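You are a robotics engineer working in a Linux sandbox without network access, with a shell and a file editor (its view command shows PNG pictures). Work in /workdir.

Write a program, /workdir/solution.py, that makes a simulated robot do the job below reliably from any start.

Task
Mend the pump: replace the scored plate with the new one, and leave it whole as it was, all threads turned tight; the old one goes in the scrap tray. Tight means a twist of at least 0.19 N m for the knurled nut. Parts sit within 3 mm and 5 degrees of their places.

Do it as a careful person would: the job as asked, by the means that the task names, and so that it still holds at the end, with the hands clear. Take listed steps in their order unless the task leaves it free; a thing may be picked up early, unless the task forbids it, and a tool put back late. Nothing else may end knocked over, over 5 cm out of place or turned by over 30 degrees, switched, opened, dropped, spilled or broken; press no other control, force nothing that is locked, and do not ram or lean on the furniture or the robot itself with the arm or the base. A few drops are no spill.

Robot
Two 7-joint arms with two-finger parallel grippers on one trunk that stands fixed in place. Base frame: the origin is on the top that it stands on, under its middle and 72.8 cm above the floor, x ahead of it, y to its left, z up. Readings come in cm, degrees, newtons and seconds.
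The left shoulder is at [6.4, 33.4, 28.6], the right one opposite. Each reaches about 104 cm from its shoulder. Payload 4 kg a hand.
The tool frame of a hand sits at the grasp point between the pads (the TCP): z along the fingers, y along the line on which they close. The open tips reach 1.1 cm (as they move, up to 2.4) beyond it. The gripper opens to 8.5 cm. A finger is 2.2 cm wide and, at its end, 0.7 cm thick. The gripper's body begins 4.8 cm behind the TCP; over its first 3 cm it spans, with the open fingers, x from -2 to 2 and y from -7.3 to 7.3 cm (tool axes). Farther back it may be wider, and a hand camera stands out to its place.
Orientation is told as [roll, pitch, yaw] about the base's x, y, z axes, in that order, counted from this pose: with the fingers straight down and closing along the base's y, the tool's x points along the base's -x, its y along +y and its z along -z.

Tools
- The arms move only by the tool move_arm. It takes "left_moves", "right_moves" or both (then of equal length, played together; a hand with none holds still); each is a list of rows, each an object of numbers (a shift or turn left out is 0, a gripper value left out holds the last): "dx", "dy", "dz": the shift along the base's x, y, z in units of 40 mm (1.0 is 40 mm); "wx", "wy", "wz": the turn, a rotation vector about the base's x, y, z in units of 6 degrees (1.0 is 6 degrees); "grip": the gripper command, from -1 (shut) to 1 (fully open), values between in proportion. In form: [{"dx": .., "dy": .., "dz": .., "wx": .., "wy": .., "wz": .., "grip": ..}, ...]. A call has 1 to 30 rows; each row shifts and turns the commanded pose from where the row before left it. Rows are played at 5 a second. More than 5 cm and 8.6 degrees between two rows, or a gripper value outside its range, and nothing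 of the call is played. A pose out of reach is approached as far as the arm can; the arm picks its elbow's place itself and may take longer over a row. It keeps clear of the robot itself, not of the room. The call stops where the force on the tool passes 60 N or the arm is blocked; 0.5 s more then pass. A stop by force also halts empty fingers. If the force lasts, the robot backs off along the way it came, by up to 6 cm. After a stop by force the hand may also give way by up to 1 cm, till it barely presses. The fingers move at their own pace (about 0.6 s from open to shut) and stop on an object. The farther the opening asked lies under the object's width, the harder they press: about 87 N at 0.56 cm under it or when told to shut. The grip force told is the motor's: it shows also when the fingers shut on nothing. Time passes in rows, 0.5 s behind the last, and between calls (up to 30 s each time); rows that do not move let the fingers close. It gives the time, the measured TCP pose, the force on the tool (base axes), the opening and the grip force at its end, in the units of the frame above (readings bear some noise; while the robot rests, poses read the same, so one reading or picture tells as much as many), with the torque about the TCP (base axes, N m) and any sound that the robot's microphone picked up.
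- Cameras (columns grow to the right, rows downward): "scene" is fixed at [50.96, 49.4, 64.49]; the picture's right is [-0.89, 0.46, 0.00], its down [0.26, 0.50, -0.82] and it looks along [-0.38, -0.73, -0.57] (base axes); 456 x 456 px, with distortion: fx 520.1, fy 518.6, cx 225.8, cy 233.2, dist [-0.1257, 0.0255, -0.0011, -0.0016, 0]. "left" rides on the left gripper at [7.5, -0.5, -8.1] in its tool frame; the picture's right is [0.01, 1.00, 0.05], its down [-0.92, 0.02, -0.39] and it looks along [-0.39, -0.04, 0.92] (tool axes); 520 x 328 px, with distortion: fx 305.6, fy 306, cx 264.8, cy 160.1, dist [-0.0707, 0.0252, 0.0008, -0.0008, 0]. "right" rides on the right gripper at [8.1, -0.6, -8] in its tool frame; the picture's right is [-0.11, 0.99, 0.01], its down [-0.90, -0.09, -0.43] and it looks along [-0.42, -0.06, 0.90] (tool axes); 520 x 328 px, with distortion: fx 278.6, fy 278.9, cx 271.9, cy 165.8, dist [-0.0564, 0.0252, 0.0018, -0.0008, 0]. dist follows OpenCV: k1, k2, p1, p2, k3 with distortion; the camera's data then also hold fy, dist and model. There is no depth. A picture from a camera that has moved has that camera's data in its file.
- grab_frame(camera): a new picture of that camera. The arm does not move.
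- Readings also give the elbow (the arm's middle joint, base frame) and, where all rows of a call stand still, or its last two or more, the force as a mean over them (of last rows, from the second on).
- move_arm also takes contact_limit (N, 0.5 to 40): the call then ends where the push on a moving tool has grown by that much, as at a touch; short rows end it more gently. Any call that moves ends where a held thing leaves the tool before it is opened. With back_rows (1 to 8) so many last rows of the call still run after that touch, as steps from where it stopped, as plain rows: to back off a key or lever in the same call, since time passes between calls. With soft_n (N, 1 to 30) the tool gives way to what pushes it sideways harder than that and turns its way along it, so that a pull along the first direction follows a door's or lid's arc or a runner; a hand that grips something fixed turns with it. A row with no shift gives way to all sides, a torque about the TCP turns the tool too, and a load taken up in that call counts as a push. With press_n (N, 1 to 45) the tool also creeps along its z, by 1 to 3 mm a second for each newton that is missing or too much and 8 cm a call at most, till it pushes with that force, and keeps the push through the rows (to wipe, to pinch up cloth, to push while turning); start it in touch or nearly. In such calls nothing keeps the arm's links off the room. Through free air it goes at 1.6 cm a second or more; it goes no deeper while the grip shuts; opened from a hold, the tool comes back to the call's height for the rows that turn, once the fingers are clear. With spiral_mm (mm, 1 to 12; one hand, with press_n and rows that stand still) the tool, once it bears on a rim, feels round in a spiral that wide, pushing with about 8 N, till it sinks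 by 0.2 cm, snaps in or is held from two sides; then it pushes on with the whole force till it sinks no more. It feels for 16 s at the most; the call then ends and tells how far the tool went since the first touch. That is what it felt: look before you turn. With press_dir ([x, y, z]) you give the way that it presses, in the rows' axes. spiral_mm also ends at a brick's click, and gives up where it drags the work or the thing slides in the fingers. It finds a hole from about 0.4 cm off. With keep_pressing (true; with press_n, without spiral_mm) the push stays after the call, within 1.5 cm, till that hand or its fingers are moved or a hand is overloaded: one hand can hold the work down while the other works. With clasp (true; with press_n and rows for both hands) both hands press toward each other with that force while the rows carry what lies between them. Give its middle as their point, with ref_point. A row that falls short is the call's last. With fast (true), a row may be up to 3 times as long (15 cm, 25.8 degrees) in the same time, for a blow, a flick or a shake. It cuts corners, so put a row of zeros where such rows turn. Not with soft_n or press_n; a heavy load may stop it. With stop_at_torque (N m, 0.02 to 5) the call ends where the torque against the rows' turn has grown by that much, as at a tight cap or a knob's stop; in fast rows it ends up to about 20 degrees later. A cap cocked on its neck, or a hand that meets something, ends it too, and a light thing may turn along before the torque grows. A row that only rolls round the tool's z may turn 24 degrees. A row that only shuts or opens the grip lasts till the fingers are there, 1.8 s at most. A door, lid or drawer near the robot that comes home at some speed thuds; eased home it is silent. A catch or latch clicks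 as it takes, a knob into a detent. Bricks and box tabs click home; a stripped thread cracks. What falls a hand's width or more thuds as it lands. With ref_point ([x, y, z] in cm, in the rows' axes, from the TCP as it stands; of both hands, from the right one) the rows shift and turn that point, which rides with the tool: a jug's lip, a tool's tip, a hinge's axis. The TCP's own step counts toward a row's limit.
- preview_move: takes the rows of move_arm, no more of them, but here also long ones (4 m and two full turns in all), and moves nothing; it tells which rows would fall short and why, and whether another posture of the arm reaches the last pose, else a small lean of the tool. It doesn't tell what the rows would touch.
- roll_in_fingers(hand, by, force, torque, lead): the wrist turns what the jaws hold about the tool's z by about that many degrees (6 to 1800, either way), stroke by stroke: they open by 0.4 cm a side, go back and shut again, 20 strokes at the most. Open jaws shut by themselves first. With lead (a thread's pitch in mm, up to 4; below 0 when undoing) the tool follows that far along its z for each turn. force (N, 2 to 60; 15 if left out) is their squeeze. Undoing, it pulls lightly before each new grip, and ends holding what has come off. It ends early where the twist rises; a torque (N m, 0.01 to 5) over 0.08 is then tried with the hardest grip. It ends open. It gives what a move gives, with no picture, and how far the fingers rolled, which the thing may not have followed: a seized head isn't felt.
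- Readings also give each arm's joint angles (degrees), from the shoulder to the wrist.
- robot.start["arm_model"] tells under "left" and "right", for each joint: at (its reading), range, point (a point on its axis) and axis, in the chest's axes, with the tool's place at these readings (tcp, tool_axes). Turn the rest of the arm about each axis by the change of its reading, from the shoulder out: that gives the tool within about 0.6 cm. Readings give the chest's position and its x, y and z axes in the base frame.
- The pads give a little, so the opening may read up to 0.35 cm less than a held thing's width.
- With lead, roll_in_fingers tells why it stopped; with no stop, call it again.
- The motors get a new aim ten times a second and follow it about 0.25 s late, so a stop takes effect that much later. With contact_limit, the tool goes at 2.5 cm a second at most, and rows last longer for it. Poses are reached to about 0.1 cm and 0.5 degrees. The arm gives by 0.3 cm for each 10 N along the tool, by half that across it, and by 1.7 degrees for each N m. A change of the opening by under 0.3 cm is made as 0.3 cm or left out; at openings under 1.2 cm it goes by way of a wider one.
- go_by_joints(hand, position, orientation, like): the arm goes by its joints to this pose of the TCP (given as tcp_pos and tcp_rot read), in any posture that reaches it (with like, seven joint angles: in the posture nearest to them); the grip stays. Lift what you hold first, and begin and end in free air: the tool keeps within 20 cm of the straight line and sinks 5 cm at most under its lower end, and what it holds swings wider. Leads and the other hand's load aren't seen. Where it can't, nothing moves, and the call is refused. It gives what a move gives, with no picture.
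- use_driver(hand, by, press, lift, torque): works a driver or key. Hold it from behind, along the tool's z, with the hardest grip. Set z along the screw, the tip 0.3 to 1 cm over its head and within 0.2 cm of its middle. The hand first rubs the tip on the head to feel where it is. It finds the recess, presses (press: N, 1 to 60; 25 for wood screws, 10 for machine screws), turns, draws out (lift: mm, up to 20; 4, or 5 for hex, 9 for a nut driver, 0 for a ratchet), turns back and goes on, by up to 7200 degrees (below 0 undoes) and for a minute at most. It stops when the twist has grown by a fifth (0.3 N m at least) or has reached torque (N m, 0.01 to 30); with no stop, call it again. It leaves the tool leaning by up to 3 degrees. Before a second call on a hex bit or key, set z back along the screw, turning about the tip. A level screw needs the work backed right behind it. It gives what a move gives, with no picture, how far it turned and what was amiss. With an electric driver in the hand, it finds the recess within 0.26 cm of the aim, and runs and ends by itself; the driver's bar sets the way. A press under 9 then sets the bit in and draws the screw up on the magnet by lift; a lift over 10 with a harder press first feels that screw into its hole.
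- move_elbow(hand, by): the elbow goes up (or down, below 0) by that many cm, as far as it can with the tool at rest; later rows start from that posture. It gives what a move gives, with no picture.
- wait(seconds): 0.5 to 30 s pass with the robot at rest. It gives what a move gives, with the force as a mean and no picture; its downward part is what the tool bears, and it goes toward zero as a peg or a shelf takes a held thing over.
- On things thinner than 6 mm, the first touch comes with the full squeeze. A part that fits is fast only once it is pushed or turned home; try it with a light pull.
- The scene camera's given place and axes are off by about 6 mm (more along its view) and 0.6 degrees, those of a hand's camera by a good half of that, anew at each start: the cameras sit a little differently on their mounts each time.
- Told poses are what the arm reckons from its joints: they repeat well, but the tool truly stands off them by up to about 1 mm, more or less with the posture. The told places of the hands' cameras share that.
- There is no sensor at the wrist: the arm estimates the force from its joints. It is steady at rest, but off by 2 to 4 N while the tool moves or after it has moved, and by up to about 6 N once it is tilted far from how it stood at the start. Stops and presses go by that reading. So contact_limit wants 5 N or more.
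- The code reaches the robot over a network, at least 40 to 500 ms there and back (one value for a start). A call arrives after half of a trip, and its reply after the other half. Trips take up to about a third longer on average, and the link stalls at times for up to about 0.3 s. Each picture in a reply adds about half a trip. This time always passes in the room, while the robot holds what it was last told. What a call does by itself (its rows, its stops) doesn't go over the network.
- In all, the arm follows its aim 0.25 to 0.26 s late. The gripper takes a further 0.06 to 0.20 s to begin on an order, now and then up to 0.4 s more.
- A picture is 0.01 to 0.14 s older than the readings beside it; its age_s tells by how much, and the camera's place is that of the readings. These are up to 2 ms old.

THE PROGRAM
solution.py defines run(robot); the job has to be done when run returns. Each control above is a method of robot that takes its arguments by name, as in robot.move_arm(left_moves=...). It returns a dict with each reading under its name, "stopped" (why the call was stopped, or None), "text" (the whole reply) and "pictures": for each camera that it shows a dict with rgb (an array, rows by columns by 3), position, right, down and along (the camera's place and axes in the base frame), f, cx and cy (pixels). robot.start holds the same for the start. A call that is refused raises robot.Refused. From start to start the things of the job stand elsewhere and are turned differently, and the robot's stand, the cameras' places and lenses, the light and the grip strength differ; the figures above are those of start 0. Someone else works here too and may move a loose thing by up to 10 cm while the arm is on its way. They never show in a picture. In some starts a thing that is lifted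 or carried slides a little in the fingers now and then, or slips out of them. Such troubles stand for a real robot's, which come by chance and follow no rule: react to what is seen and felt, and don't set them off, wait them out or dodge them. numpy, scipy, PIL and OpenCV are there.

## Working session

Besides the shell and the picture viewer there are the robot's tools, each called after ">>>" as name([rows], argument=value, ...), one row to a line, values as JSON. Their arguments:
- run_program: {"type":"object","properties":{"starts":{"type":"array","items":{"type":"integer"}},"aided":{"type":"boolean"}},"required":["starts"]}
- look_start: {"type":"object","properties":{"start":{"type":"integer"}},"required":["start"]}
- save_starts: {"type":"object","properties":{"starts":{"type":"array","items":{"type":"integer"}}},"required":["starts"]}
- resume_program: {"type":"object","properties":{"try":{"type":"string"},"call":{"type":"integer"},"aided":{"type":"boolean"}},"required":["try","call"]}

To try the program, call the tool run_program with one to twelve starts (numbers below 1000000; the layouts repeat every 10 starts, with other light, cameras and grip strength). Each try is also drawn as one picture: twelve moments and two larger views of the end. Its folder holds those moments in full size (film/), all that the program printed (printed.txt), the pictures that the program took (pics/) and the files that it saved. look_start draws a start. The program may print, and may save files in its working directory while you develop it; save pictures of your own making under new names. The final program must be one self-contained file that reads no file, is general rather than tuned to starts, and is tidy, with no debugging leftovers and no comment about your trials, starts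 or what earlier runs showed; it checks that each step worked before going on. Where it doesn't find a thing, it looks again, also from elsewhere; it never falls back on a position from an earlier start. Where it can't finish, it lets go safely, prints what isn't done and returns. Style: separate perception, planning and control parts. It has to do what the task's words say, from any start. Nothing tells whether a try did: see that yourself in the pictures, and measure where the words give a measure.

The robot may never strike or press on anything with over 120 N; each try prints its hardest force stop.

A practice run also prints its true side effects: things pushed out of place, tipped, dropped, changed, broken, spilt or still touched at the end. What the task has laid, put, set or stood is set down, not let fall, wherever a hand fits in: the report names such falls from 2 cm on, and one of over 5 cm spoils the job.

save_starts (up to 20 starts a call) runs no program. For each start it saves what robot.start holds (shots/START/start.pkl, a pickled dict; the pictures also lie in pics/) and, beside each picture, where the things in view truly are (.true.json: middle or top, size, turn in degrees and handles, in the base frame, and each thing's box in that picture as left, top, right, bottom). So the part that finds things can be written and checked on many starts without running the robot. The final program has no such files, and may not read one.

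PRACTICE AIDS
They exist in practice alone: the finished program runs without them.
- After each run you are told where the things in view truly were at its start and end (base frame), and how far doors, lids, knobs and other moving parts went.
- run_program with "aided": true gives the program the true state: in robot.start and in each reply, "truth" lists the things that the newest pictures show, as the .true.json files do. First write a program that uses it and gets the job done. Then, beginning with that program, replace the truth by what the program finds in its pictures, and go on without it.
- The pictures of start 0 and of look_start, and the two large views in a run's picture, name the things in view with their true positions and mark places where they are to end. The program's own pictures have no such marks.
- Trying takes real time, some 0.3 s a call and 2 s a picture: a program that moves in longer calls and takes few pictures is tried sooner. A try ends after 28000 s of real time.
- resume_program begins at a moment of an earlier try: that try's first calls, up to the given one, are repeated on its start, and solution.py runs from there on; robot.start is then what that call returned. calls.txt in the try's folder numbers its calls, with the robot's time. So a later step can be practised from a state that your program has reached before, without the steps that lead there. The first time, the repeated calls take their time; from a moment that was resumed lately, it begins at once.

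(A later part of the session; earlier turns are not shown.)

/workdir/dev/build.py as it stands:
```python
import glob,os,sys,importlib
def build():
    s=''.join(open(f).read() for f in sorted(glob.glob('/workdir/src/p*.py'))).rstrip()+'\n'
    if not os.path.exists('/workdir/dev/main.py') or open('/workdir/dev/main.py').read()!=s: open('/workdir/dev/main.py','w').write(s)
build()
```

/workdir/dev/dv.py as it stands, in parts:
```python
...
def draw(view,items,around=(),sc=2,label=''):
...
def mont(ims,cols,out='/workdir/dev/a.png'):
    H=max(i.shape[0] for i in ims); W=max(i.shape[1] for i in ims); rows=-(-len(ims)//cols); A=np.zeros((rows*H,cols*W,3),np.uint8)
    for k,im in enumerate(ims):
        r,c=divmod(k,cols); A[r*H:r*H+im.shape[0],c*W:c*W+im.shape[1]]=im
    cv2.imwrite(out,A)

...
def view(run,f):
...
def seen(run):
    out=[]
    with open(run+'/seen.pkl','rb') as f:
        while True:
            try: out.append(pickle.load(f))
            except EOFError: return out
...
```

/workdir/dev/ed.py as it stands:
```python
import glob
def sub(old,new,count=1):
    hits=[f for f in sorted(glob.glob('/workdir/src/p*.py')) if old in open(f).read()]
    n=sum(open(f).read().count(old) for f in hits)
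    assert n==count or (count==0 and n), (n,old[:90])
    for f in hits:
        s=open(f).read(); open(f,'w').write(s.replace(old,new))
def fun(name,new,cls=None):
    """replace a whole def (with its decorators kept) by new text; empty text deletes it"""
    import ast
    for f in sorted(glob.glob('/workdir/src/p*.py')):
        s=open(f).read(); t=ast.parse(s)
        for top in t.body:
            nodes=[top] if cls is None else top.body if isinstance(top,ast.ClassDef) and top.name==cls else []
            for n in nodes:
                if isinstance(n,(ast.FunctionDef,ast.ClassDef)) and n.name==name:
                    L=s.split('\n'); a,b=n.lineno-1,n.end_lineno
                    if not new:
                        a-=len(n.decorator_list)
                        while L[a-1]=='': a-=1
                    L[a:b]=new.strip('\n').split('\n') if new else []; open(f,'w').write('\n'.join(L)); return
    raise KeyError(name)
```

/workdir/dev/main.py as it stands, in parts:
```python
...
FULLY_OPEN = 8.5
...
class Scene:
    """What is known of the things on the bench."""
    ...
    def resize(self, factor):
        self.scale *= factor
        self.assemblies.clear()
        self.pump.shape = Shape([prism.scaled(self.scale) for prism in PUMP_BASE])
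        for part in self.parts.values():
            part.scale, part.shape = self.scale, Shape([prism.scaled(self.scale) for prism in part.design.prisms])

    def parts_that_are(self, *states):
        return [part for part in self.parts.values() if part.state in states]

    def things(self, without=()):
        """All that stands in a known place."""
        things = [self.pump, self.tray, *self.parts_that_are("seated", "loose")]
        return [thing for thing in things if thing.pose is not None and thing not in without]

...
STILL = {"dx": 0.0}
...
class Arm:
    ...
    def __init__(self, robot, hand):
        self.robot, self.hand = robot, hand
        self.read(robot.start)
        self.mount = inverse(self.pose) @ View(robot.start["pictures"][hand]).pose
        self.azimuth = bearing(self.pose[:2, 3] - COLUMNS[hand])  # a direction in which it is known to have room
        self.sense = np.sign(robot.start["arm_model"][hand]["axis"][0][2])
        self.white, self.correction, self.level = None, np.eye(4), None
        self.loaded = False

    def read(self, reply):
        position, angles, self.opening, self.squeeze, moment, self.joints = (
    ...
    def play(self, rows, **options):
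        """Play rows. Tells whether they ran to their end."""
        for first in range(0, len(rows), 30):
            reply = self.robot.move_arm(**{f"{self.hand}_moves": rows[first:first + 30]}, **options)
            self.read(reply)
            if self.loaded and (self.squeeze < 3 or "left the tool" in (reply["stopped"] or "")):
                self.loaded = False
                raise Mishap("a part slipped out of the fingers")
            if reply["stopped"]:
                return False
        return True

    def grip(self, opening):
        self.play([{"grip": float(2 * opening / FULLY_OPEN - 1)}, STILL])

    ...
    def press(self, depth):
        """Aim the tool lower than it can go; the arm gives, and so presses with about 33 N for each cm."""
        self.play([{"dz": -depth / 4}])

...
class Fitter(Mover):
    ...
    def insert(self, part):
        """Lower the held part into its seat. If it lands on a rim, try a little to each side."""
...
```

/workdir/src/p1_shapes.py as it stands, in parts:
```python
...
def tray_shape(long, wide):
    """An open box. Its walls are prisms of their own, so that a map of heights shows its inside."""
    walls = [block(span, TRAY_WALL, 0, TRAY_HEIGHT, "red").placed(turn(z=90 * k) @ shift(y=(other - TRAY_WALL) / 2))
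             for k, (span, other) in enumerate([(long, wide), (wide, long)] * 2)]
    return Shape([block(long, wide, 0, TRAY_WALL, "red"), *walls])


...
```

```bash
cd /workdir && awk '/STEP.*take_off first nut/{f=1} f' runs/017_start6/log.txt | head -12 | cut -c1-210 | sed 's/  */ /g'; echo; tail -28 runs/017_start6/log.txt | cut -c1-200 | sed 's/  */ /g'; for s in 0 1 6 9; do grep "spot first nut.*rise" runs/017_start$s/log.txt | sed 's/.*True \([0-9.]*\)\/\([0-9.]*\).*rise \([-0-9.]*\).*/\3(\2)/' | tr '\n' ' '; echo; done
```

```text
STEP #99 t=218 real=246 take_off first nut
 slide_pump (14.24,-16.03,0.01 h-83.2 t0.0)
 plan move first nut bench Move(22,left,bench,(32.00,19.00,0.01 h-83.4 t0.0)) 0.2s
 pick first nut Move(22,left,bench,(32.00,19.00,0.01 h-83.4 t0.0))
 unscrew first nut
 close_on first nut (-0.00,0.00,2.85 h-172.9 t180.0) True
 PREVIEW left hand would fall short: row 7 (row 7: the arm would meet the other arm; short by 1.4 cm and 1.0 degrees; no clear posture reaches the last pose from here; it does with the tool turned by [-11.
MISHAP #100 the arm has no way to where it is needed
 slide_pump (14.24,-16.03,0.01 h-83.2 t0.0)
 plan move first nut bench Move(22,left,bench,(32.00,19.00,0.01 h-83.4 t0.0)) 0.2s
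 pick first nut Move(22,left,bench,(32.00,19.00,0.01 h-83.4 t0.0))
 unscrew first nut

 #233 480.6 l 2 [ 14.68 -21.84 10.98] [ -0.1 0. -111.4] F [-0. 0. 1.] Mz 0.09 w 3.52 0.0 q [ 105 50 46 80 -37 66 -123] 
 #234 485.1 l 18 [ 14.65 -21.89 11.01] [ 0.1 0.1 111.2] F [-0. 0. 1.] Mz 0.05 w 3.52 0.0 q [ 87 44 12 79 -10 58 -5] 
 272_left.png spot_pump True 0.62/0.63/0.63x2 (13.98,-16.20,0.00 h-83.3 t0.0) ERR [-0.02 -0. 0.01] yaw -0.3 truetilt 0 0.1s
 272_left.png spot first nut True 0.62/0.62/0.62x3 seated (14.65,-21.86,8.02 h-83.3 t0.0) rise 0.71 ERR [ 0.05 0.04 -0.04] yaw -3.3 truetilt 0 0.0s
 #236 486.8 l 2 [ 14.64 -21.83 10.82] [ -0.3 -0.1 111.3] F [-1. -1. 1.] Mz 0.05 w 3.52 0.0 q [88 44 12 79 -9 58 -5] 
 #237 488.0 l 2 [ 14.65 -21.84 10.84] [ 0.1 0.1 110.8] F [-0. -1. 2.] Mz 0.04 w 3.52 0.0 q [ 87 44 12 80 -10 57 -4] 
 #238 489.4 l 2 [ 14.65 -21.84 10.85] [ 0.1 0.1 110.8] F [-1. -0. 2.] Mz 0.03 w 2.6 35.4 q [ 87 44 12 80 -10 57 -4] 
 #239 493.9 l 18 {'stop_at_torque': 1.0} [ 14.64 -21.86 10.86] [ 0.1 -0.5 -111.4] F [-0. 0. 1.] Mz -0.17 w 2.6 35.7 q [ 105 50 46 81 -37 65 -122] 
 278_left.png match_pump 0.49 (13.99,-16.20,0.01 h-83.4 t0.0) 1.3s
 278_left.png spot_pump True 0.48/0.55/0.55x14 (13.97,-16.21,0.01 h-83.4 t0.0) ERR [-0.03 -0.01 0.02] yaw -0.4 truetilt 0 1.4s
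 278_left.png spot first nut True 0.46/0.48/0.46x3 seated (14.62,-21.87,8.07 h-83.4 t0.0) rise 0.76 ERR [0.02 0.03 0.01] yaw -5.4 truetilt 1 0.0s
 comes_off first nut
 #241 497.6 l 5 [ 14.69 -21.85 11.77] [ 0.1 -0.4 -111.5] F [-0. -0. 0.] Mz -0.22 w 2.6 35.4 q [ 105 49 46 80 -37 66 -122] 
 280_left.png pump_stands_flat True 0.56/0.56/0.56x1 (13.97,-16.21,0.01 h-83.4 t0.0) ERR [-0.03 -0.01 0.02] yaw -0.4 truetilt 0 0.1s
 #243 499.7 l 4 {'contact_limit': 9} [ 14.7 -21.86 12.9 ] [ 0.1 -0.5 -111.5] F [-0. -0. -0.] Mz -0.16 w 2.6 35.1 q [ 105 48 46 80 -36 67 -123] 
 282_left.png spot_held first nut True 0.50/0.51/0.51x2 held (14.66,-21.88,10.11 h-83.5 t0.0) ERR [-0.04 -0.08 -0.05] yaw -5.5 truetilt 1 0.0s
 plan move first nut bench Move(22,left,bench,(32.00,19.00,0.01 h-173.5 t0.0)) 0.1s
 put first nut Move(22,left,bench,(32.00,19.00,0.01 h-173.5 t0.0))
 #245 502.8 l move_elbow {'by': 15} [ 14.65 -21.9 12.9 ] [ 0. -0.2 -111.3] F [ 0. -1. 1.] Mz -0.08 w 2.6 35.2 q [ 84 42 7 78 -5 60 -146] ['left hand out of reach, approached
 #247 509.8 l 29 [32.01 18.92 4.34] [ -0.3 -0.3 158.8] F [-0. 0. -0.] Mz 0.03 w 2.6 35.7 q [ 13 31 -20 133 31 20 -39] 
 286_left.png spot_held first nut True 0.55/0.58/0.58x2 held (32.01,18.96,1.55 h-173.2 t0.4) ERR [ 0. 0.05 -0. ] yaw -6.2 truetilt 1 0.0s
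 #249 512.5 l 7 {'contact_limit': 9} [32.01 18.95 2.75] [ 0.1 -0.4 158.4] F [1. 0. 4.] Mz 0.14 w 2.6 35.9 q [ 15 34 -17 134 33 17 -40] 
 #250 514.1 l 2 [32.01 18.93 2.65] [ 0.1 -0.4 158.4] F [ 1. -0. 2.] Mz 0.11 w 5.0 0.0 q [ 15 34 -17 134 34 16 -40] 
 #251 515.8 l 4 [31.98 19. 6.18] [ 0.1 -0.3 158.4] F [-1. 1. 1.] Mz -0.04 w 5.0 0.1 q [ 9 28 -24 132 28 24 -35] 
 291_left.png spot first nut True 0.63/0.66/0.65x5 loose (32.02,18.91,0.01 h-178.0 t0.0) ERR [0.02 0.01 0.05] yaw 5.0 truetilt 0 0.1s
STEP #252 t=516 real=798 take_off second nut
STOPPED BY HARNESS
END t=516 real=798
0.07(0.55) 0.07(0.59) 0.07(0.39) 0.08(0.55) 0.15(0.50) 0.16(0.57) 0.25(0.54) 0.25(0.59) 0.34(0.53) 0.32(0.62) 0.41(0.51) 0.41(0.64) 0.49(0.52) 0.50(0.59) 0.59(0.49) 0.58(0.63) 0.66(0.53) 0.68(0.59) 0.72(0.49) 0.73(0.58) 0.82(0.51) 0.83(0.60) 0.82(0.50) 0.86(0.57) 0.87(0.46) 
0.17(0.58) 0.18(0.61) 0.19(0.60) 0.20(0.61) 0.29(0.51) 0.27(0.60) 0.35(0.55) 0.33(0.61) 0.44(0.52) 0.42(0.59) 0.52(0.54) 0.51(0.60) 0.58(0.47) 0.57(0.59) 0.66(0.45) 0.65(0.60) 0.74(0.47) 0.74(0.57) 0.75(0.44) 0.79(0.60) 0.80(0.37) 0.79(0.59) 0.81(0.49) 
0.17(0.60) 0.16(0.58) 0.19(0.52) 0.18(0.54) 0.24(0.50) 0.23(0.61) 0.30(0.51) 0.27(0.60) 0.33(0.52) 0.33(0.57) 0.38(0.49) 0.36(0.61) 0.43(0.53) 0.41(0.62) 0.49(0.56) 0.45(0.64) 0.51(0.52) 0.49(0.64) 0.56(0.46) 0.53(0.59) 0.62(0.53) 0.59(0.63) 0.65(0.52) 0.62(0.61) 0.67(0.49) 0.67(0.59) 0.73(0.52) 0.72(0.63) 0.76(0.49) 0.79(0.63) 0.75(0.46) 0.80(0.61) 0.75(0.54) 0.78(0.59) 0.79(0.44) 0.71(0.62) 0.76(0.48) 
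0.06(0.57) 0.05(0.60) 0.05(0.59) 0.06(0.58) 0.11(0.55) 0.12(0.62) 0.20(0.58) 0.22(0.61) 0.28(0.53) 0.29(0.67) 0.35(0.58) 0.37(0.62) 0.43(0.52) 0.45(0.59) 0.51(0.54) 0.53(0.66) 0.58(0.56) 0.60(0.67) 0.65(0.58) 0.67(0.65) 0.72(0.52) 0.75(0.66) 0.82(0.58) 0.83(0.64) 0.90(0.53) 0.80(0.63) 0.87(0.60) 
```

```bash
cd /workdir && cat > /tmp/e1.py <<'EOF'
import sys; sys.path.insert(0,'/workdir/dev')
from ed import *
sub('''        self.loaded = False

    def read''','''        self.loaded, self.pressed = False, 0.0

    def read''')
sub('''            if reply["stopped"]:
                return False''','''            if reply["stopped"]:
                self.pressed = 0.0
                return False''')
sub('''        self.play([{"grip": float(2 * opening / FULLY_OPEN - 1)}, STILL])''','''        if self.pressed:
            self.press(-self.pressed)
        self.play([{"grip": float(2 * opening / FULLY_OPEN - 1)}, STILL])''')
sub('''        self.play([{"dz": -depth / 4}])''','''        self.pressed += depth
        self.play([{"dz": -depth / 4}])''')
EOF
python /tmp/e1.py; python dev/build.py && cat > solution.py <<'EOF'
import sys; sys.path.insert(0,'/workdir/dev'); import shim
def run(robot): shim.run(robot,most=14)
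EOF
cat > dev/s.sh <<'EOF'
#!/bin/bash
# summary of a run number
for d in /workdir/runs/$1_start*; do echo -n "${d##*_}: "; grep -h "^STEP\|MISHAP\|^END\|Error\|^Stopped\|mended\|HARNESS" $d/log.txt | awk '/^STEP/{s=$5" "$6" "$7; p=0; last=$2" "s; next} /MISHAP/{if(!p){printf "[%s] ",s; p=1}; $1=""; printf "%s;",substr($0,1,70); next} /^END/{printf " last %s | %s\n",last,$0; next} {printf " %s",substr($0,1,150)}'; done
EOF
cat > dev/l.sh <<'EOF'
#!/bin/bash
# log lines from call a to call b:  l.sh run_start a n
f=/workdir/runs/$1/log.txt; n=$(awk -v a=$2 '/^ +#[0-9]+/{k=substr($1,2)+0; if(k>=a){print NR; exit}}' $f); tail -n +$n $f | head -${3:-30} | sed "s/  */ /g; s/{'contact_limit': 9}/CL/; s/{'stop_at_torque': \([0-9.]*\)}/ST\1/; s/\. / /g; s/\.\]/]/g; s/\[ /[/g; s/truetilt/tt/; s/_left.png//; s/_right.png//; s/the force on the tool changed/force/" | cut -c1-${4:-170}
EOF
chmod +x dev/*.sh
```

```text
(no output)
```

>>> run_program(starts=[0,1,2,13,4,5,6,7,8,9], aided=true)

```text
start 0: the program did not end by itself; ended at 256 s after 109 calls; force stops 0; side effects: none; picture: runs/018_start0/film.png
truly, at the start (base frame, cm): new plate middle [12.1, 4.6, 1.0], turned 94.0 degrees; gear case middle [20.1, -22.9, 4.2], turned 94.0 degrees; idler gear middle [20.0, -21.4, 5.1], turned 112.0 degrees; seal plate middle [20.1, -22.9, 5.3], turned 94.0 degrees; pump cover middle [20.1, -22.9, 6.2], turned 94.0 degrees; shaft coupling middle [20.2, -24.3, 8.4], turned 94.0 degrees; knurled nut middle [20.5, -28.8, 7.7], turned 158.0 degrees; knurled nut middle [19.7, -16.9, 7.7], turned -59.0 degrees; scored plate middle [20.1, -22.9, 3.1], turned 94.0 degrees; scrap tray top [3.7, -57.5, -0.5], turned 59.0 degrees; pump base middle [20.1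, -22.9, 3.7], turned 94.0 degrees
truly, at the end (base frame, cm): new plate middle [12.1, 4.6, 1.0], turned 94.0 degrees; gear case middle [20.1, -22.9, 4.2], turned 94.0 degrees; drive gear middle [20.2, -24.3, 6.3], turned 94.0 degrees; idler gear middle [20.0, -21.4, 5.1], turned 112.0 degrees; seal plate middle [20.1, -22.9, 5.3], turned 94.0 degrees; pump cover middle [20.1, -22.9, 6.2], turned 94.0 degrees; shaft coupling middle [20.2, -24.3, 8.4], turned 94.0 degrees; knurled nut middle [20.5, -28.8, 7.7], turned 158.0 degrees; knurled nut middle [19.7, -16.9, 7.7], turned -59.0 degrees; scored plate middle [20.1, -22.9, 3.1], turned 94.0 degrees; scrap tray top [3.7, -57.5, -0.5], turned 59.0 degrees

start 1: the program ran to its end; ended at 887 s after 427 calls; force stops 0; side effects: gp idler on the floor; picture: runs/018_start1/film.png
truly, at the start (base frame, cm): new plate middle [9.9, 15.9, 0.5], turned 101.0 degrees; gear case middle [21.8, -10.3, 4.0], turned 102.0 degrees; seal plate middle [21.8, -10.3, 5.1], turned 102.0 degrees; pump cover middle [21.8, -10.3, 5.9], turned 102.0 degrees; shaft coupling middle [22.1, -11.7, 8.0], turned 102.0 degrees; knurled nut middle [23.0, -15.8, 7.4], turned -57.0 degrees; knurled nut middle [20.6, -4.8, 7.4], turned 8.0 degrees; scored plate middle [21.8, -10.3, 2.9], turned 102.0 degrees; scrap tray top [22.1, -34.8, -0.4], turned 90.0 degrees; scrap tray middle [22.1, -34.8, 1.0], turned 90.0 degrees; pump base middle [21.8, -10.3, 3.5], turned 102.0 degrees
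truly, at the end (base frame, cm): new plate middle [9.9, 15.9, 0.5], turned 101.0 degrees; gear case middle [21.8, -10.3, 4.0], turned 102.0 degrees; drive gear middle [22.1, -11.7, 6.0], turned 102.0 degrees; seal plate middle [24.1, 10.9, -0.5], turned 42.0 degrees; pump cover middle [30.4, -3.0, -0.2], turned 104.0 degrees; shaft coupling middle [14.0, 3.0, 0.8], turned -79.0 degrees; knurled nut middle [32.0, -15.0, 0.0], turned 114.0 degrees; knurled nut middle [31.9, -21.0, 0.0], turned -125.0 degrees; scored plate middle [21.8, -10.3, 2.9], turned 102.0 degrees; scrap tray top [22.0, -34.8, -0.4], turned 90.0 degrees

start 2: the program ran to its end; ended at 1014 s after 597 calls; force stops 0; side effects: none; picture: runs/018_start2/film.png
truly, at the start (base frame, cm): new plate middle [39.8, -49.7, 0.9], turned -53.0 degrees; gear case middle [18.0, -31.3, 4.1], turned -52.0 degrees; idler gear middle [18.9, -32.4, 4.9], turned -34.0 degrees; seal plate middle [18.0, -31.3, 5.1], turned -52.0 degrees; pump cover middle [18.0, -31.3, 6.0], turned -52.0 degrees; shaft coupling middle [17.2, -30.2, 8.1], turned -52.0 degrees; knurled nut middle [14.6, -26.9, 7.3], turned -52.0 degrees; knurled nut middle [21.4, -35.7, 7.4], turned 108.0 degrees; scored plate middle [18.0, -31.3, 3.1], turned -52.0 degrees; scrap tray top [14.6, 4.2, -0.2], turned -48.0 degrees; pump leaflet middle [50.2, -18.2, 12.4], turned -60.0 degrees; plate rest middle [36.6, -42.9, 0.2], turned -102.0 degrees; pump base middle [18.0, -31.3, 3.6], turned -52.0 degrees
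truly, at the end (base frame, cm): gear case middle [19.4, -26.8, 4.1], turned -53.0 degrees; drive gear middle [42.0, 8.9, 2.1], turned 37.0 degrees; idler gear middle [31.6, -34.0, 0.9], turned 36.0 degrees; seal plate middle [6.1, -15.0, -0.3], turned -158.0 degrees; pump cover middle [30.1, 8.9, 0.0], turned -52.0 degrees; shaft coupling middle [20.1, -13.0, 0.9], turned 127.0 degrees; knurled nut middle [34.1, -35.6, 0.2], turned -84.0 degrees; knurled nut middle [26.0, -9.0, 0.2], turned -117.0 degrees; scored plate middle [19.4, -26.8, 3.1], turned -52.0 degrees; scrap tray top [14.6, 4.2, -0.2], turned -48.0 degrees

start 13: the program ran to its end; ended at 2319 s after 1133 calls; force stops 0; side effects: gp body was pushed out of place; the hand isn't clear of gp cover; picture: runs/018_start13/film.png
truly, at the start (base frame, cm): new plate middle [5.3, 12.8, 0.0], turned -142.0 degrees; gear case middle [22.5, 35.7, 4.5], turned -139.0 degrees; seal plate middle [22.5, 35.7, 5.5], turned -139.0 degrees; pump cover middle [22.5, 35.7, 6.4], turned -139.0 degrees; shaft coupling middle [23.6, 36.6, 8.5], turned -139.0 degrees; knurled nut middle [26.8, 39.4, 7.7], turned -139.0 degrees; knurled nut middle [18.2, 32.0, 7.8], turned 84.0 degrees; scored plate middle [22.5, 35.7, 3.4], turned -139.0 degrees; scrap tray top [43.4, 62.0, 0.1], turned -110.0 degrees; scrap tray middle [43.4, 62.0, 1.4], turned -110.0 degrees; pump leaflet middle [46.0, 16.5, 13.9], turned -148.0 degrees; pump base middle [22.5, 35.7, 4.0], turned -139.0 degrees
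truly, at the end (base frame, cm): new plate middle [5.3, 12.8, 0.0], turned -142.0 degrees; gear case middle [20.9, 26.7, 4.5], turned -139.0 degrees; drive gear middle [22.0, 27.7, 6.5], turned -139.0 degrees; idler gear middle [19.9, 25.8, 5.3], turned -121.0 degrees; seal plate middle [20.9, 26.7, 5.5], turned -139.0 degrees; pump cover middle [20.9, 26.7, 6.4], turned -139.0 degrees; shaft coupling middle [16.0, 11.0, 1.2], turned 104.0 degrees; knurled nut middle [25.2, 30.4, 7.7], turned -139.0 degrees; knurled nut middle [16.6, 23.0, 8.3], turned 119.0 degrees; scored plate middle [20.9, 26.7, 3.4], turned -139.0 degrees; scrap tray top [43.4, 62.0, 0.1], turned -110.0 degrees; pump base middle [20.9, 26.7, 4.0], turned -139.0 degrees; plate rest middle [0.4, 18.3, 0.5], turned -162.0 degrees; pump leaflet middle [46.0, 16.5, 13.9], turned -148.0 degrees

start 4: the program ran to its end; ended at 2226 s after 1271 calls; force stops 0; side effects: none; picture: runs/018_start4/film.png
truly, at the start (base frame, cm): new plate middle [7.0, 12.3, 0.9], turned 101.0 degrees; gear case middle [18.8, -13.9, 4.4], turned 102.0 degrees; pump cover middle [18.8, -13.9, 6.3], turned 102.0 degrees; shaft coupling middle [19.1, -15.4, 8.5], turned 102.0 degrees; knurled nut middle [20.0, -19.6, 7.7], turned -137.0 degrees; knurled nut middle [17.6, -8.3, 7.8], turned 52.0 degrees; scrap tray top [22.3, -39.4, -0.1], turned 109.0 degrees; scrap tray middle [22.3, -39.4, 1.2], turned 109.0 degrees
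truly, at the end (base frame, cm): new plate middle [18.8, -14.1, 3.3], turned 102.0 degrees; gear case middle [18.8, -14.1, 4.4], turned 102.0 degrees; drive gear middle [19.1, -15.5, 6.4], turned 102.0 degrees; idler gear middle [18.5, -12.6, 5.2], turned 121.0 degrees; seal plate middle [18.9, -14.1, 5.4], turned 102.0 degrees; pump cover middle [18.8, -14.1, 6.3], turned 102.0 degrees; shaft coupling middle [19.0, -15.4, 8.5], turned 102.0 degrees; knurled nut middle [20.0, -19.7, 7.6], turned 114.0 degrees; knurled nut middle [17.6, -8.4, 7.6], turned 74.0 degrees; scored plate middle [22.3, -39.7, 0.2], turned 110.0 degrees; scrap tray top [22.3, -39.4, -0.1], turned 109.0 degrees

start 5: the program ran to its end; ended at 1074 s after 642 calls; force stops 0; side effects: none; picture: runs/018_start5/film.png
truly, at the start (base frame, cm): new plate middle [7.3, 16.0, 1.4], turned 85.0 degrees; gear case middle [10.9, -12.4, 4.4], turned 85.0 degrees; pump cover middle [10.9, -12.4, 6.2], turned 85.0 degrees; shaft coupling middle [10.8, -13.8, 8.3], turned 85.0 degrees; knurled nut middle [10.5, -18.0, 7.7], turned -93.0 degrees; knurled nut middle [11.4, -6.8, 7.5], turned 85.0 degrees; scrap tray top [20.9, -40.1, 0.0], turned 86.0 degrees; scrap tray middle [20.9, -40.1, 1.3], turned 86.0 degrees
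truly, at the end (base frame, cm): new plate middle [10.6, -12.5, 3.3], turned 87.0 degrees; gear case middle [22.0, -15.1, 0.4], turned 72.0 degrees; drive gear middle [26.0, -25.0, 2.3], turned 26.0 degrees; idler gear middle [20.0, 7.0, 1.2], turned -16.0 degrees; seal plate middle [18.1, 1.0, -0.1], turned 151.0 degrees; pump cover middle [20.1, 15.0, 0.2], turned 147.0 degrees; shaft coupling middle [26.0, -19.4, 1.2], turned -90.0 degrees; knurled nut middle [20.0, -27.1, 0.4], turned 101.0 degrees; knurled nut middle [26.1, 4.9, 0.4], turned -137.0 degrees; scored plate middle [21.0, -40.2, 0.3], turned 85.0 degrees; scrap tray top [21.0, -40.4, 0.0], turned 85.0 degrees

start 6: the program ran to its end; ended at 2516 s after 1420 calls; force stops 0; side effects: none; picture: runs/018_start6/film.png
truly, at the start (base frame, cm): new plate middle [20.2, -44.6, 1.7], turned -81.0 degrees; gear case middle [11.2, -17.5, 4.8], turned -83.0 degrees; idler gear middle [11.4, -18.9, 5.6], turned -65.0 degrees; pump cover middle [11.2, -17.5, 6.7], turned -83.0 degrees; shaft coupling middle [11.1, -16.1, 8.9], turned -83.0 degrees; knurled nut middle [10.6, -11.8, 8.1], turned -83.0 degrees; knurled nut middle [11.9, -23.2, 8.2], turned 125.0 degrees; scrap tray top [17.1, 8.7, 0.3], turned -103.0 degrees; pump leaflet middle [47.5, -25.4, 13.9], turned -85.0 degrees; plate rest middle [19.4, -47.7, 0.8], turned -140.0 degrees
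truly, at the end (base frame, cm): new plate middle [15.0, -16.4, 3.7], turned -92.0 degrees; gear case middle [15.0, -16.4, 4.8], turned -92.0 degrees; drive gear middle [15.0, -14.9, 6.8], turned -91.0 degrees; idler gear middle [14.9, -17.8, 5.6], turned -74.0 degrees; seal plate middle [15.0, -16.4, 5.9], turned -92.0 degrees; pump cover middle [15.0, -16.4, 6.7], turned -92.0 degrees; shaft coupling middle [15.0, -14.9, 8.9], turned -91.0 degrees; knurled nut middle [15.1, -10.6, 8.0], turned -104.0 degrees; knurled nut middle [14.8, -22.0, 8.0], turned 31.0 degrees; scored plate middle [17.0, 7.8, 0.7], turned -104.0 degrees; scrap tray top [17.1, 8.7, 0.3], turned -103.0 degrees; scrap tray middle [17.1, 8.7, 1.6], turned -103.0 degrees

start 7: the program ran to its end; ended at 2885 s after 1512 calls; force stops 0; side effects: none; picture: runs/018_start7/film.png
truly, at the start (base frame, cm): new plate middle [12.8, 11.4, 1.5], turned 81.0 degrees; gear case middle [14.9, -17.1, 4.9], turned 82.0 degrees; seal plate middle [14.9, -17.1, 5.9], turned 82.0 degrees; pump cover middle [14.9, -17.1, 6.8], turned 82.0 degrees; shaft coupling middle [14.7, -18.6, 9.1], turned 82.0 degrees; knurled nut middle [14.1, -23.0, 8.5], turned 178.0 degrees; knurled nut middle [15.7, -11.3, 8.3], turned -108.0 degrees; scored plate middle [14.9, -17.1, 3.7], turned 82.0 degrees; scrap tray top [25.4, -47.1, 0.2], turned 96.0 degrees; scrap tray middle [25.4, -47.1, 1.6], turned 96.0 degrees
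truly, at the end (base frame, cm): new plate middle [14.6, -17.1, 3.7], turned 82.0 degrees; gear case middle [14.6, -17.1, 4.9], turned 82.0 degrees; drive gear middle [14.4, -18.6, 6.9], turned 82.0 degrees; seal plate middle [14.6, -17.2, 5.9], turned 83.0 degrees; pump cover middle [14.6, -17.2, 6.8], turned 82.0 degrees; shaft coupling middle [14.4, -18.6, 9.1], turned 83.0 degrees; knurled nut middle [13.8, -23.0, 8.2], turned -179.0 degrees; knurled nut middle [15.4, -11.3, 8.2], turned 151.0 degrees; scored plate middle [25.3, -46.3, 0.6], turned 96.0 degrees; scrap tray top [25.4, -47.1, 0.2], turned 96.0 degrees

start 8: the program ran to its end; ended at 1780 s after 1065 calls; force stops 0; side effects: none; picture: runs/018_start8/film.png
truly, at the start (base frame, cm): new plate middle [10.7, 3.9, 0.0], turned 99.0 degrees; gear case middle [21.5, -22.6, 4.4], turned 100.0 degrees; pump cover middle [21.5, -22.6, 6.4], turned 100.0 degrees; shaft coupling middle [21.8, -24.1, 8.6], turned 100.0 degrees; knurled nut middle [22.6, -28.4, 7.9], turned 70.0 degrees; knurled nut middle [20.5, -16.8, 8.0], turned 102.0 degrees; scrap tray middle [18.8, -56.5, 1.3], turned 83.0 degrees
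truly, at the end (base frame, cm): gear case middle [21.6, -22.7, 4.4], turned 100.0 degrees; drive gear middle [21.8, -24.2, 6.5], turned 100.0 degrees; idler gear middle [21.3, -21.2, 5.3], turned 118.0 degrees; pump cover middle [21.5, -22.7, 6.4], turned 100.0 degrees; shaft coupling middle [21.7, -24.2, 8.6], turned 103.0 degrees; knurled nut middle [22.6, -28.5, 7.8], turned -15.0 degrees; knurled nut middle [20.5, -16.9, 7.8], turned 117.0 degrees

start 9: the program ran to its end; ended at 990 s after 579 calls; force stops 0; side effects: none; picture: runs/018_start9/film.png
truly, at the start (base frame, cm): new plate middle [18.4, -22.6, 0.7], turned -95.0 degrees; gear case middle [14.2, 5.7, 3.9], turned -94.0 degrees; seal plate middle [14.2, 5.7, 4.9], turned -94.0 degrees; pump cover middle [14.2, 5.7, 5.7], turned -94.0 degrees; shaft coupling middle [14.3, 7.1, 7.8], turned -94.0 degrees; knurled nut middle [14.6, 11.3, 7.3], turned -163.0 degrees; knurled nut middle [13.9, 0.1, 7.1], turned 105.0 degrees; scored plate middle [14.2, 5.7, 2.8], turned -94.0 degrees; scrap tray top [24.6, 28.8, -0.5], turned -69.0 degrees; pump leaflet middle [44.0, -9.0, 11.8], turned -107.0 degrees; scrap tray middle [24.6, 28.8, 0.9], turned -69.0 degrees; plate rest middle [17.4, -19.6, -0.2], turned -126.0 degrees
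truly, at the end (base frame, cm): new plate middle [14.2, 5.6, 2.8], turned -94.0 degrees; gear case middle [26.0, -2.9, -0.1], turned -79.0 degrees; drive gear middle [8.8, -7.6, 1.8], turned -38.0 degrees; idler gear middle [34.0, 7.0, 0.7], turned 17.0 degrees; seal plate middle [42.0, 27.2, -0.6], turned 116.0 degrees; pump cover middle [30.0, 13.1, -0.3], turned -169.0 degrees; shaft coupling middle [14.1, 21.0, 0.7], turned -4.0 degrees; knurled nut middle [8.1, 19.0, -0.1], turned 35.0 degrees; knurled nut middle [20.0, -9.0, -0.1], turned 21.0 degrees; scored plate middle [24.8, 28.7, -0.1], turned -69.0 degrees; scrap tray top [24.6, 28.8, -0.5], turned -69.0 degrees
```

```bash
cd /workdir; dev/s.sh 018 | cut -c1-1100; tail -3 runs/018_start0/log.txt | cut -c1-200; cat runs/018_start0/printed.txt | tail -5; ls runs/018_start0
```

```text
start0: start1: [take_off cover ]  #307 a part slipped out of the fingers;[take_off idler gear]  #349 a part slipped out of the fingers; #361 no hand can move the idler gear; #364 no hand can move the idler gear; #405 the idler gear isn't where it was; #410 no hand can move the idler gear; #413 no hand can move the idler gear; #416 no hand can move the idler gear; #419 no hand can move the idler gear; #422 no hand can move the idler gear; #425 no hand can move the idler gear; Stopped, as no hand can move the idler gear. Not done: take off the idler gear; take off the drive gear; take off the gear case; put the scored plate  last #425 withdraw   | END t=887 real=2115
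start13: [take_off first nut]  #619 the first nut doesn't come off; #1093 the first nut doesn't come off; #1097 the arm fell short; #1100 the arm fell short; #1103 the arm fell short; #1106 the arm fell short; #1109 the arm fell short; #1112 the arm fell short; #1115 the arm fell short; #1118 the arm fell short;[withdraw  ]  #1121 the arm fell short; #1124 the arm fell short; #1127 the arm fell short; #1130 the arm fell short; #1133 the arm fell short; STOPPED BY HARNESS last #1118 withdraw   | END t=2319 real=4222
start2: [take_off gear case]  #468 the pump wasn't where it was expected; #482 the pump wasn't where it was expected; #496 the pump wasn't where it was expected; #510 the pump wasn't where it was expected; #524 the pump wasn't where it was expected; #538 the pump wasn't where it was expected; #552 the pump wasn't where it was expected; #566 the pump wasn't where it was expected; #581 the pump wasn't where it was expected; #595 the pump wasn't where it was expected; Stopped, as the pump wasn't where it was expected. Not done: take off the gear case; put the scored plate in the scrap tray; fit the new plate; fit th last #595 withdraw   | END t=1014 real=1921
start4: [fit new plate]  #548 the new plate doesn't go into its seat; #597 the new plate doesn't go into its seat; #641 the new plate doesn't go into its seat; #696 the new plate doesn't go into its seat; The pump is mended. last #1269 withdraw   | END t=2226 real=4513
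start5: [take_off coupling ]  #76 the fingers didn't get round the coupling;[take_off seal plate]  #432 a part slipped out of the fingers;[fit new plate]  #568 the pump wasn't where it was expected; #576 the pump wasn't where it was expected; #584 the pump wasn't where it was expected; #592 the pump wasn't where it was expected; #600 the pump wasn't where it was expected; #608 the pump wasn't where it was expected; #616 the pump wasn't where it was expected; #624 the pump wasn't where it was expected; #632 the pump wasn't where it was expected; #640 the pump wasn't where it was expected; Stopped, as the pump wasn't where it was expected. Not done: fit the new plate; fit the gear case; fit the drive gear; fit the idler gear; fit the sea last #640 withdraw   | END t=1074 real=2618
start6: [take_off first nut]  #107 the arm has no way to where it is needed;[take_off seal plate]  #421 a part slipped out of the fingers;[fit new plate]  #573 a part slipped out of the fingers; #590 the new plate has moved; #662 the new plate doesn't go into its seat; #701 the pump wasn't where it was expected; The pump is mended. last #1418 withdraw   | END t=2516 real=4919
start7: [take_off second nut]  #217 the arm has no way to where it is needed;[fit new plate]  #504 the pump wasn't where it was expected; #512 the pump wasn't where it was expected; #520 the pump wasn't where it was expected; #528 the pump wasn't where it was expected; #536 the pump wasn't where it was expected; #544 the pump wasn't where it was expected; #574 the pump wasn't where it was expected; #582 the pump wasn't where it was expected;[fit seal plate]  #720 the arm fell short; #775 the seal plate doesn't go into its seat;[fit cover ]  #869 the cover doesn't go into its seat; The pump is mended. last #1510 withdraw   |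 END t=2885 real=5853
start8: [take_off seal plate]  #343 a part slipped out of the fingers; The pump is mended. last #1063 withdraw   | END t=1780 real=3819
start9: [fit new plate]  #505 the pump wasn't where it was expected; #513 the pump wasn't where it was expected; #521 the pump wasn't where it was expected; #529 the pump wasn't where it was expected; #537 the pump wasn't where it was expected; #545 the pump wasn't where it was expected; #553 the pump wasn't where it was expected; #561 the pump wasn't where it was expected; #569 the pump wasn't where it was expected; #577 the pump wasn't where it was expected; Stopped, as the pump wasn't where it was expected. Not done: fit the new plate; fit the gear case; fit the drive gear; fit the idler gear; fit the sea last #577 withdraw   | END t=990 real=1914
      #109 256.4 l go_by_joints  [33.49  6.75 43.95] [  0.1   0.  136.2] F [ 0. -2.  0.] Mz 0.13 w 8.52 0.0 q [40 10 -4 72  1 99  0]   
    plan move scored plate tray Move(68,right,tray,(3.74,-57.44,-0.47 h-121.6 t0.0)) 0.0s
    plan move new plate seat Move(15,left,seat,(20.14,-22.83,2.78 h94.1 t0.0)) 0.0s
__pycache__
calls.txt
film
film.png
log.txt
pics
printed.txt
prog.py
seen.pkl
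solution.py
state_0.pkl
state_104.pkl
state_30.pkl
```

```bash
cd /workdir && cat /sys/fs/cgroup/memory.events /sys/fs/cgroup/memory.max /sys/fs/cgroup/memory.peak 2>/dev/null | tr '\n' ' '; dmesg 2>/dev/null | grep -i -m3 "oom\|killed"; df -h /workdir | tail -1; du -sh runs; echo; dev/l.sh 018_start2 455 34; echo; dev/l.sh 018_start9 496 22
```

```text
/dev/vda        252G  3.0G   79G   4% /
1.6G	runs

 #456 848.7 l 16 [19.4 -26.83 9.05] [-0.1 0 127.5] F [-2 0 0] Mz -0.1 w 3.88 0.2 q [75 53 -5 64 5 63 -28] 
 #457 850.1 l 2 [19.41 -26.81 9.03] [-0.1 -0.1 127.5] F [-2 0 0] Mz -0.1 w 7.28 0.0 q [75 53 -5 64 5 63 -28] 
 505 match_pump 0.22 (19.42,-26.83,-0.49 h-52.5 t0.0) 0.9s
 505 spot_pump False 0.21/0.22/0.22x13 (19.43,-26.78,-0.50 h-52.3 t0.0) ERR [0.03 0.02 0.1 ] yaw -0.3 tt 0 1.0s
 look_at [19.43 -26.78 3.7 ] 28 None
 #460 853.2 l 6 [23.71 -30 19.93] [-0.1 0.2 135.2] F [-2 -0 -1] Mz 0.18 w 7.28 0.0 q [73 54 -3 40 3 86 -31] 
 #461 854.4 l 2 [23.71 -30 19.93] [-0.1 0.2 135.2] F [-2 -0 -1] Mz 0.19 w 8.53 0.0 q [73 54 -3 40 3 86 -31] 
 509 match_pump 0.19 (12.15,-27.52,-0.51 h-52.5 t0.0) 0.9s
 509 spot_pump False 0.20/0.20/0.19x13 (19.43,-26.78,-0.50 h-52.3 t0.0) ERR [0.03 0.02 0.1 ] yaw -0.3 tt 0 0.9s
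 look_at [19.43 -26.78 3.7 ] 28 -52.28
 #464 856.6 l 2 [23.71 -30.07 19.91] [-0.1 0.2 134.7] F [-1 0 -1] Mz 0.12 w 8.53 0.1 q [73 54 -4 40 3 86 -30] 
 512 match_pump 0.20 (11.63,-26.85,-0.47 h-52.7 t0.0) 0.8s
 512 spot_pump False 0.17/0.20/0.20x13 (19.43,-26.78,-0.50 h-52.3 t0.0) ERR [0.03 0.02 0.1 ] yaw -0.3 tt 0 0.8s
 look_at [19.43 -26.78 3.7 ] 28 37.72
 #467 861.0 l 13 [22.68 -22.53 19.93] [0.2 -0.3 -134.8] F [-3 1 2] Mz 0.01 w 8.53 0.1 q [80 42 15 66 -10 73 -111] 
 515 spot_pump True 0.60/0.60/0.57x2 (19.45,-26.77,-0.52 h-52.4 t0.0) ERR [0.05 0.03 0.08] yaw -0.4 tt 0 0.1s
MISHAP #468 the pump wasn't where it was expected
 plan move gear case bench Move(11,left,bench,(28.00,-21.00,-0.52 h-52.4 t0.0)) 0.1s
 pick gear case Move(11,left,bench,(28.00,-21.00,-0.52 h-52.4 t0.0))
 close_on gear case (0.00,0.00,2.17 h0.0 t180.0)
 #470 865.1 l 15 [19.53 -26.8 9.28] [0.5 0.5 127.8] F [0 0 5] Mz 0.18 w 8.53 0.1 q [73 52 -8 65 7 62 -29] 
 #471 866.3 l 2 [19.47 -26.73 9.19] [0.5 0.5 128 ] F [1 1 3] Mz 0.2 w 7.24 0.1 q [73 52 -8 66 7 62 -30] 
 519 match_pump 0.13 (16.29,-32.59,-0.50 h-50.6 t0.0) 0.8s
 519 spot_pump False 0.19/0.19/0.11x13 (19.45,-26.77,-0.52 h-52.4 t0.0) ERR [0.05 0.03 0.08] yaw -0.4 tt 0 0.9s
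 look_at [19.45 -26.77 3.68] 28 None
 #474 869.3 l 6 [23.75 -30.09 19.83] [-0.5 -0.8 134.5] F [-0 -0 0] Mz 0.0 w 7.24 0.1 q [72 56 -7 37 6 88 -31] 
 #475 870.5 l 2 [23.75 -30.09 19.84] [-0.5 -0.8 134.4] F [-0 -0 0] Mz -0.01 w 8.53 0.1 q [72 56 -7 37 6 88 -31] 
 523 match_pump 0.12 (16.20,-20.75,-0.52 h-51.4 t0.0) 0.7s
 523 spot_pump False 0.12/0.12/0.12x13 (19.45,-26.77,-0.52 h-52.4 t0.0) ERR [0.05 0.03 0.08] yaw -0.4 tt 0 0.8s
 look_at [19.45 -26.77 3.68] 28 -52.44
 #478 872.6 l 2 [23.74 -29.96 19.93] [-0.2 0.3 134.9] F [-3 -0 0] Mz 0.04 w 8.53 0.1 q [72 54 -7 41 6 85 -32] 
 526 match_pump 0.16 (16.51,-19.22,-0.48 h-55.0 t0.0) 0.8s
 526 spot_pump False 0.17/0.17/0.13x13 (19.45,-26.77,-0.52 h-52.4 t0.0) ERR [0.05 0.03 0.08] yaw -0.4 tt 0 0.8s
 look_at [19.45 -26.77 3.68] 28 37.56

 #496 892.8 l 2 [14.17 5.59 10.17] [-0.4 0.3 86.2] F [2 1 -3] Mz -0.08 w 4.56 38.0 q [65 19 -10 132 8 29 12] 
 #497 895.2 l 20 CL [14.17 5.67 8.16] [-0.4 0.2 86.2] F [-0 -1 -2] Mz 0.01 w 4.56 37.9 q [66 22 -9 134 9 24 11] STOP stopped in row 9 (left hand): force 
 #498 898.4 l 13 CL [14.21 5.68 4.74] [-0.4 0.2 86.2] F [3 3 -1] Mz 0.01 w 4.56 37.8 q [68 28 -6 136 12 16 8] 
 #499 899.6 l 2 [14.15 5.64 4.67] [-0.4 0.2 86.2] F [3 2 2] Mz -0.06 w 7.05 0.1 q [69 28 -6 136 12 16 8] 
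 #500 901.0 l 4 [14.18 5.64 8.28] [-0.4 0.2 86.2] F [2 2 -0] Mz -0.07 w 7.05 0.0 q [66 22 -10 134 9 25 10] 
 550 match_pump 0.19 (14.52,5.48,-0.69 h-92.6 t0.0) 1.0s
 550 spot_pump False 0.19/0.19/0.14x16 (14.21,5.61,-0.84 h-93.8 t0.0) ERR [0.01 0.01 -0.01] yaw 0.2 tt 0 1.0s
 look_at [14.21 5.61 3.39] 28 None
 #503 904.1 l 6 [15.33 -0.37 19.1 ] [0.1 -0.3 89.9] F [-0 1 1] Mz 0.01 w 7.05 0.1 q [64 15 -13 114 4 52 12] 
 #504 905.3 l 2 [15.33 -0.38 19.07] [0.1 -0.3 89.9] F [0 1 1] Mz 0.01 w 8.53 0.1 q [64 15 -13 114 4 52 12] 
 554 match_pump 0.46 (14.28,5.63,-0.90 h-94.0 t0.0) 0.8s
 554 spot_pump True 0.44/0.56/0.56x14 (14.26,5.64,-0.90 h-93.9 t0.0) ERR [0.06 0.04 -0.07] yaw 0.1 tt 0 0.9s
MISHAP #505 the pump wasn't where it was expected
 plan move new plate seat Move(0,left,seat,(14.26,5.64,2.45 h-93.9 t0.0)) 0.0s
 pick new plate Move(0,left,seat,(14.26,5.64,2.45 h-93.9 t0.0))
 close_on new plate (0.00,0.00,2.21 h0.0 t180.0)
 #507 909.3 l 11 [14.27 5.68 8.24] [0.1 0.4 86.4] F [1 -0 3] Mz 0.02 w 8.53 0.1 q [64 22 -11 134 10 24 11] 
 #508 910.7 l 2 [14.26 5.7 8.23] [0.1 0.4 86.4] F [1 -0 3] Mz 0.0 w 7.05 0.1 q [64 22 -11 134 10 24 11] 
 558 match_pump 0.22 (14.52,5.55,-0.79 h-92.5 t0.0) 0.7s
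 558 spot_pump False 0.21/0.22/0.09x13 (14.26,5.64,-0.90 h-93.9 t0.0) ERR [0.06 0.04 -0.07] yaw 0.1 tt 0 0.8s
 look_at [14.26 5.64 3.33] 28 None
 #511 913.5 l 6 [15.45 -0.34 19.06] [-0.1 0 89.9] F [0 1 0] Mz -0.09 w 7.05 0.1 q [62 14 -14 114 5 52 11] 
```

```bash
cd /workdir && cat >> dev/dv.py <<'EOF'

def scene_at(run,n,name=None):
    """the scene as it was after picture n was used"""
    e=[x for x in seen(run) if int(x[0].split('_')[0])<=n and (name is None or x[1]==name or int(x[0].split('_')[0])<n)][-1]
    return scene_of(e)
def scene_of(e):
    sc=Scene(); sc.resize(e[3]); sc.tray.shape=tray_shape(20,12)
    for p in sc.parts.values(): p.state='lost'
    for nm,pose,st in e[4]:
        t=sc.parts.get(nm) or (sc.pump if nm=='pump' else sc.tray); t.pose=pose
        if st: t.state=st
    sc.level=sc.pump.pose[2,3]
    return sc
def show(items,cols=2,sc_=1.5):
    ims=[]
    for run,n in items:
        run='runs/'+run; sc=scene_at(run,n); v=view(run,n); th=sc.things([sc.tray])+sc.parts_that_are('held')
        ims.append(draw(v,[(t.shape,t.pose) for t in th],th,sc=sc_,label=f'{run[5:]} {n}'))
    mont(ims,cols)
EOF
cat > dev/show.py <<'EOF'
import sys; sys.path.insert(0,'/workdir/dev')
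from dv import *
items=[]; run=None; cols=2; s=1.5
for a in sys.argv[1:]:
    if '_' in a: run=a
    elif a[0]=='c': cols=int(a[1:])
    elif a[0]=='s': s=float(a[1:])
    else: items.append((run,int(a)))
show(items,cols,s)
EOF
python dev/show.py 018_start2 505 512 018_start9 550 558
```

```text
(no output)
```

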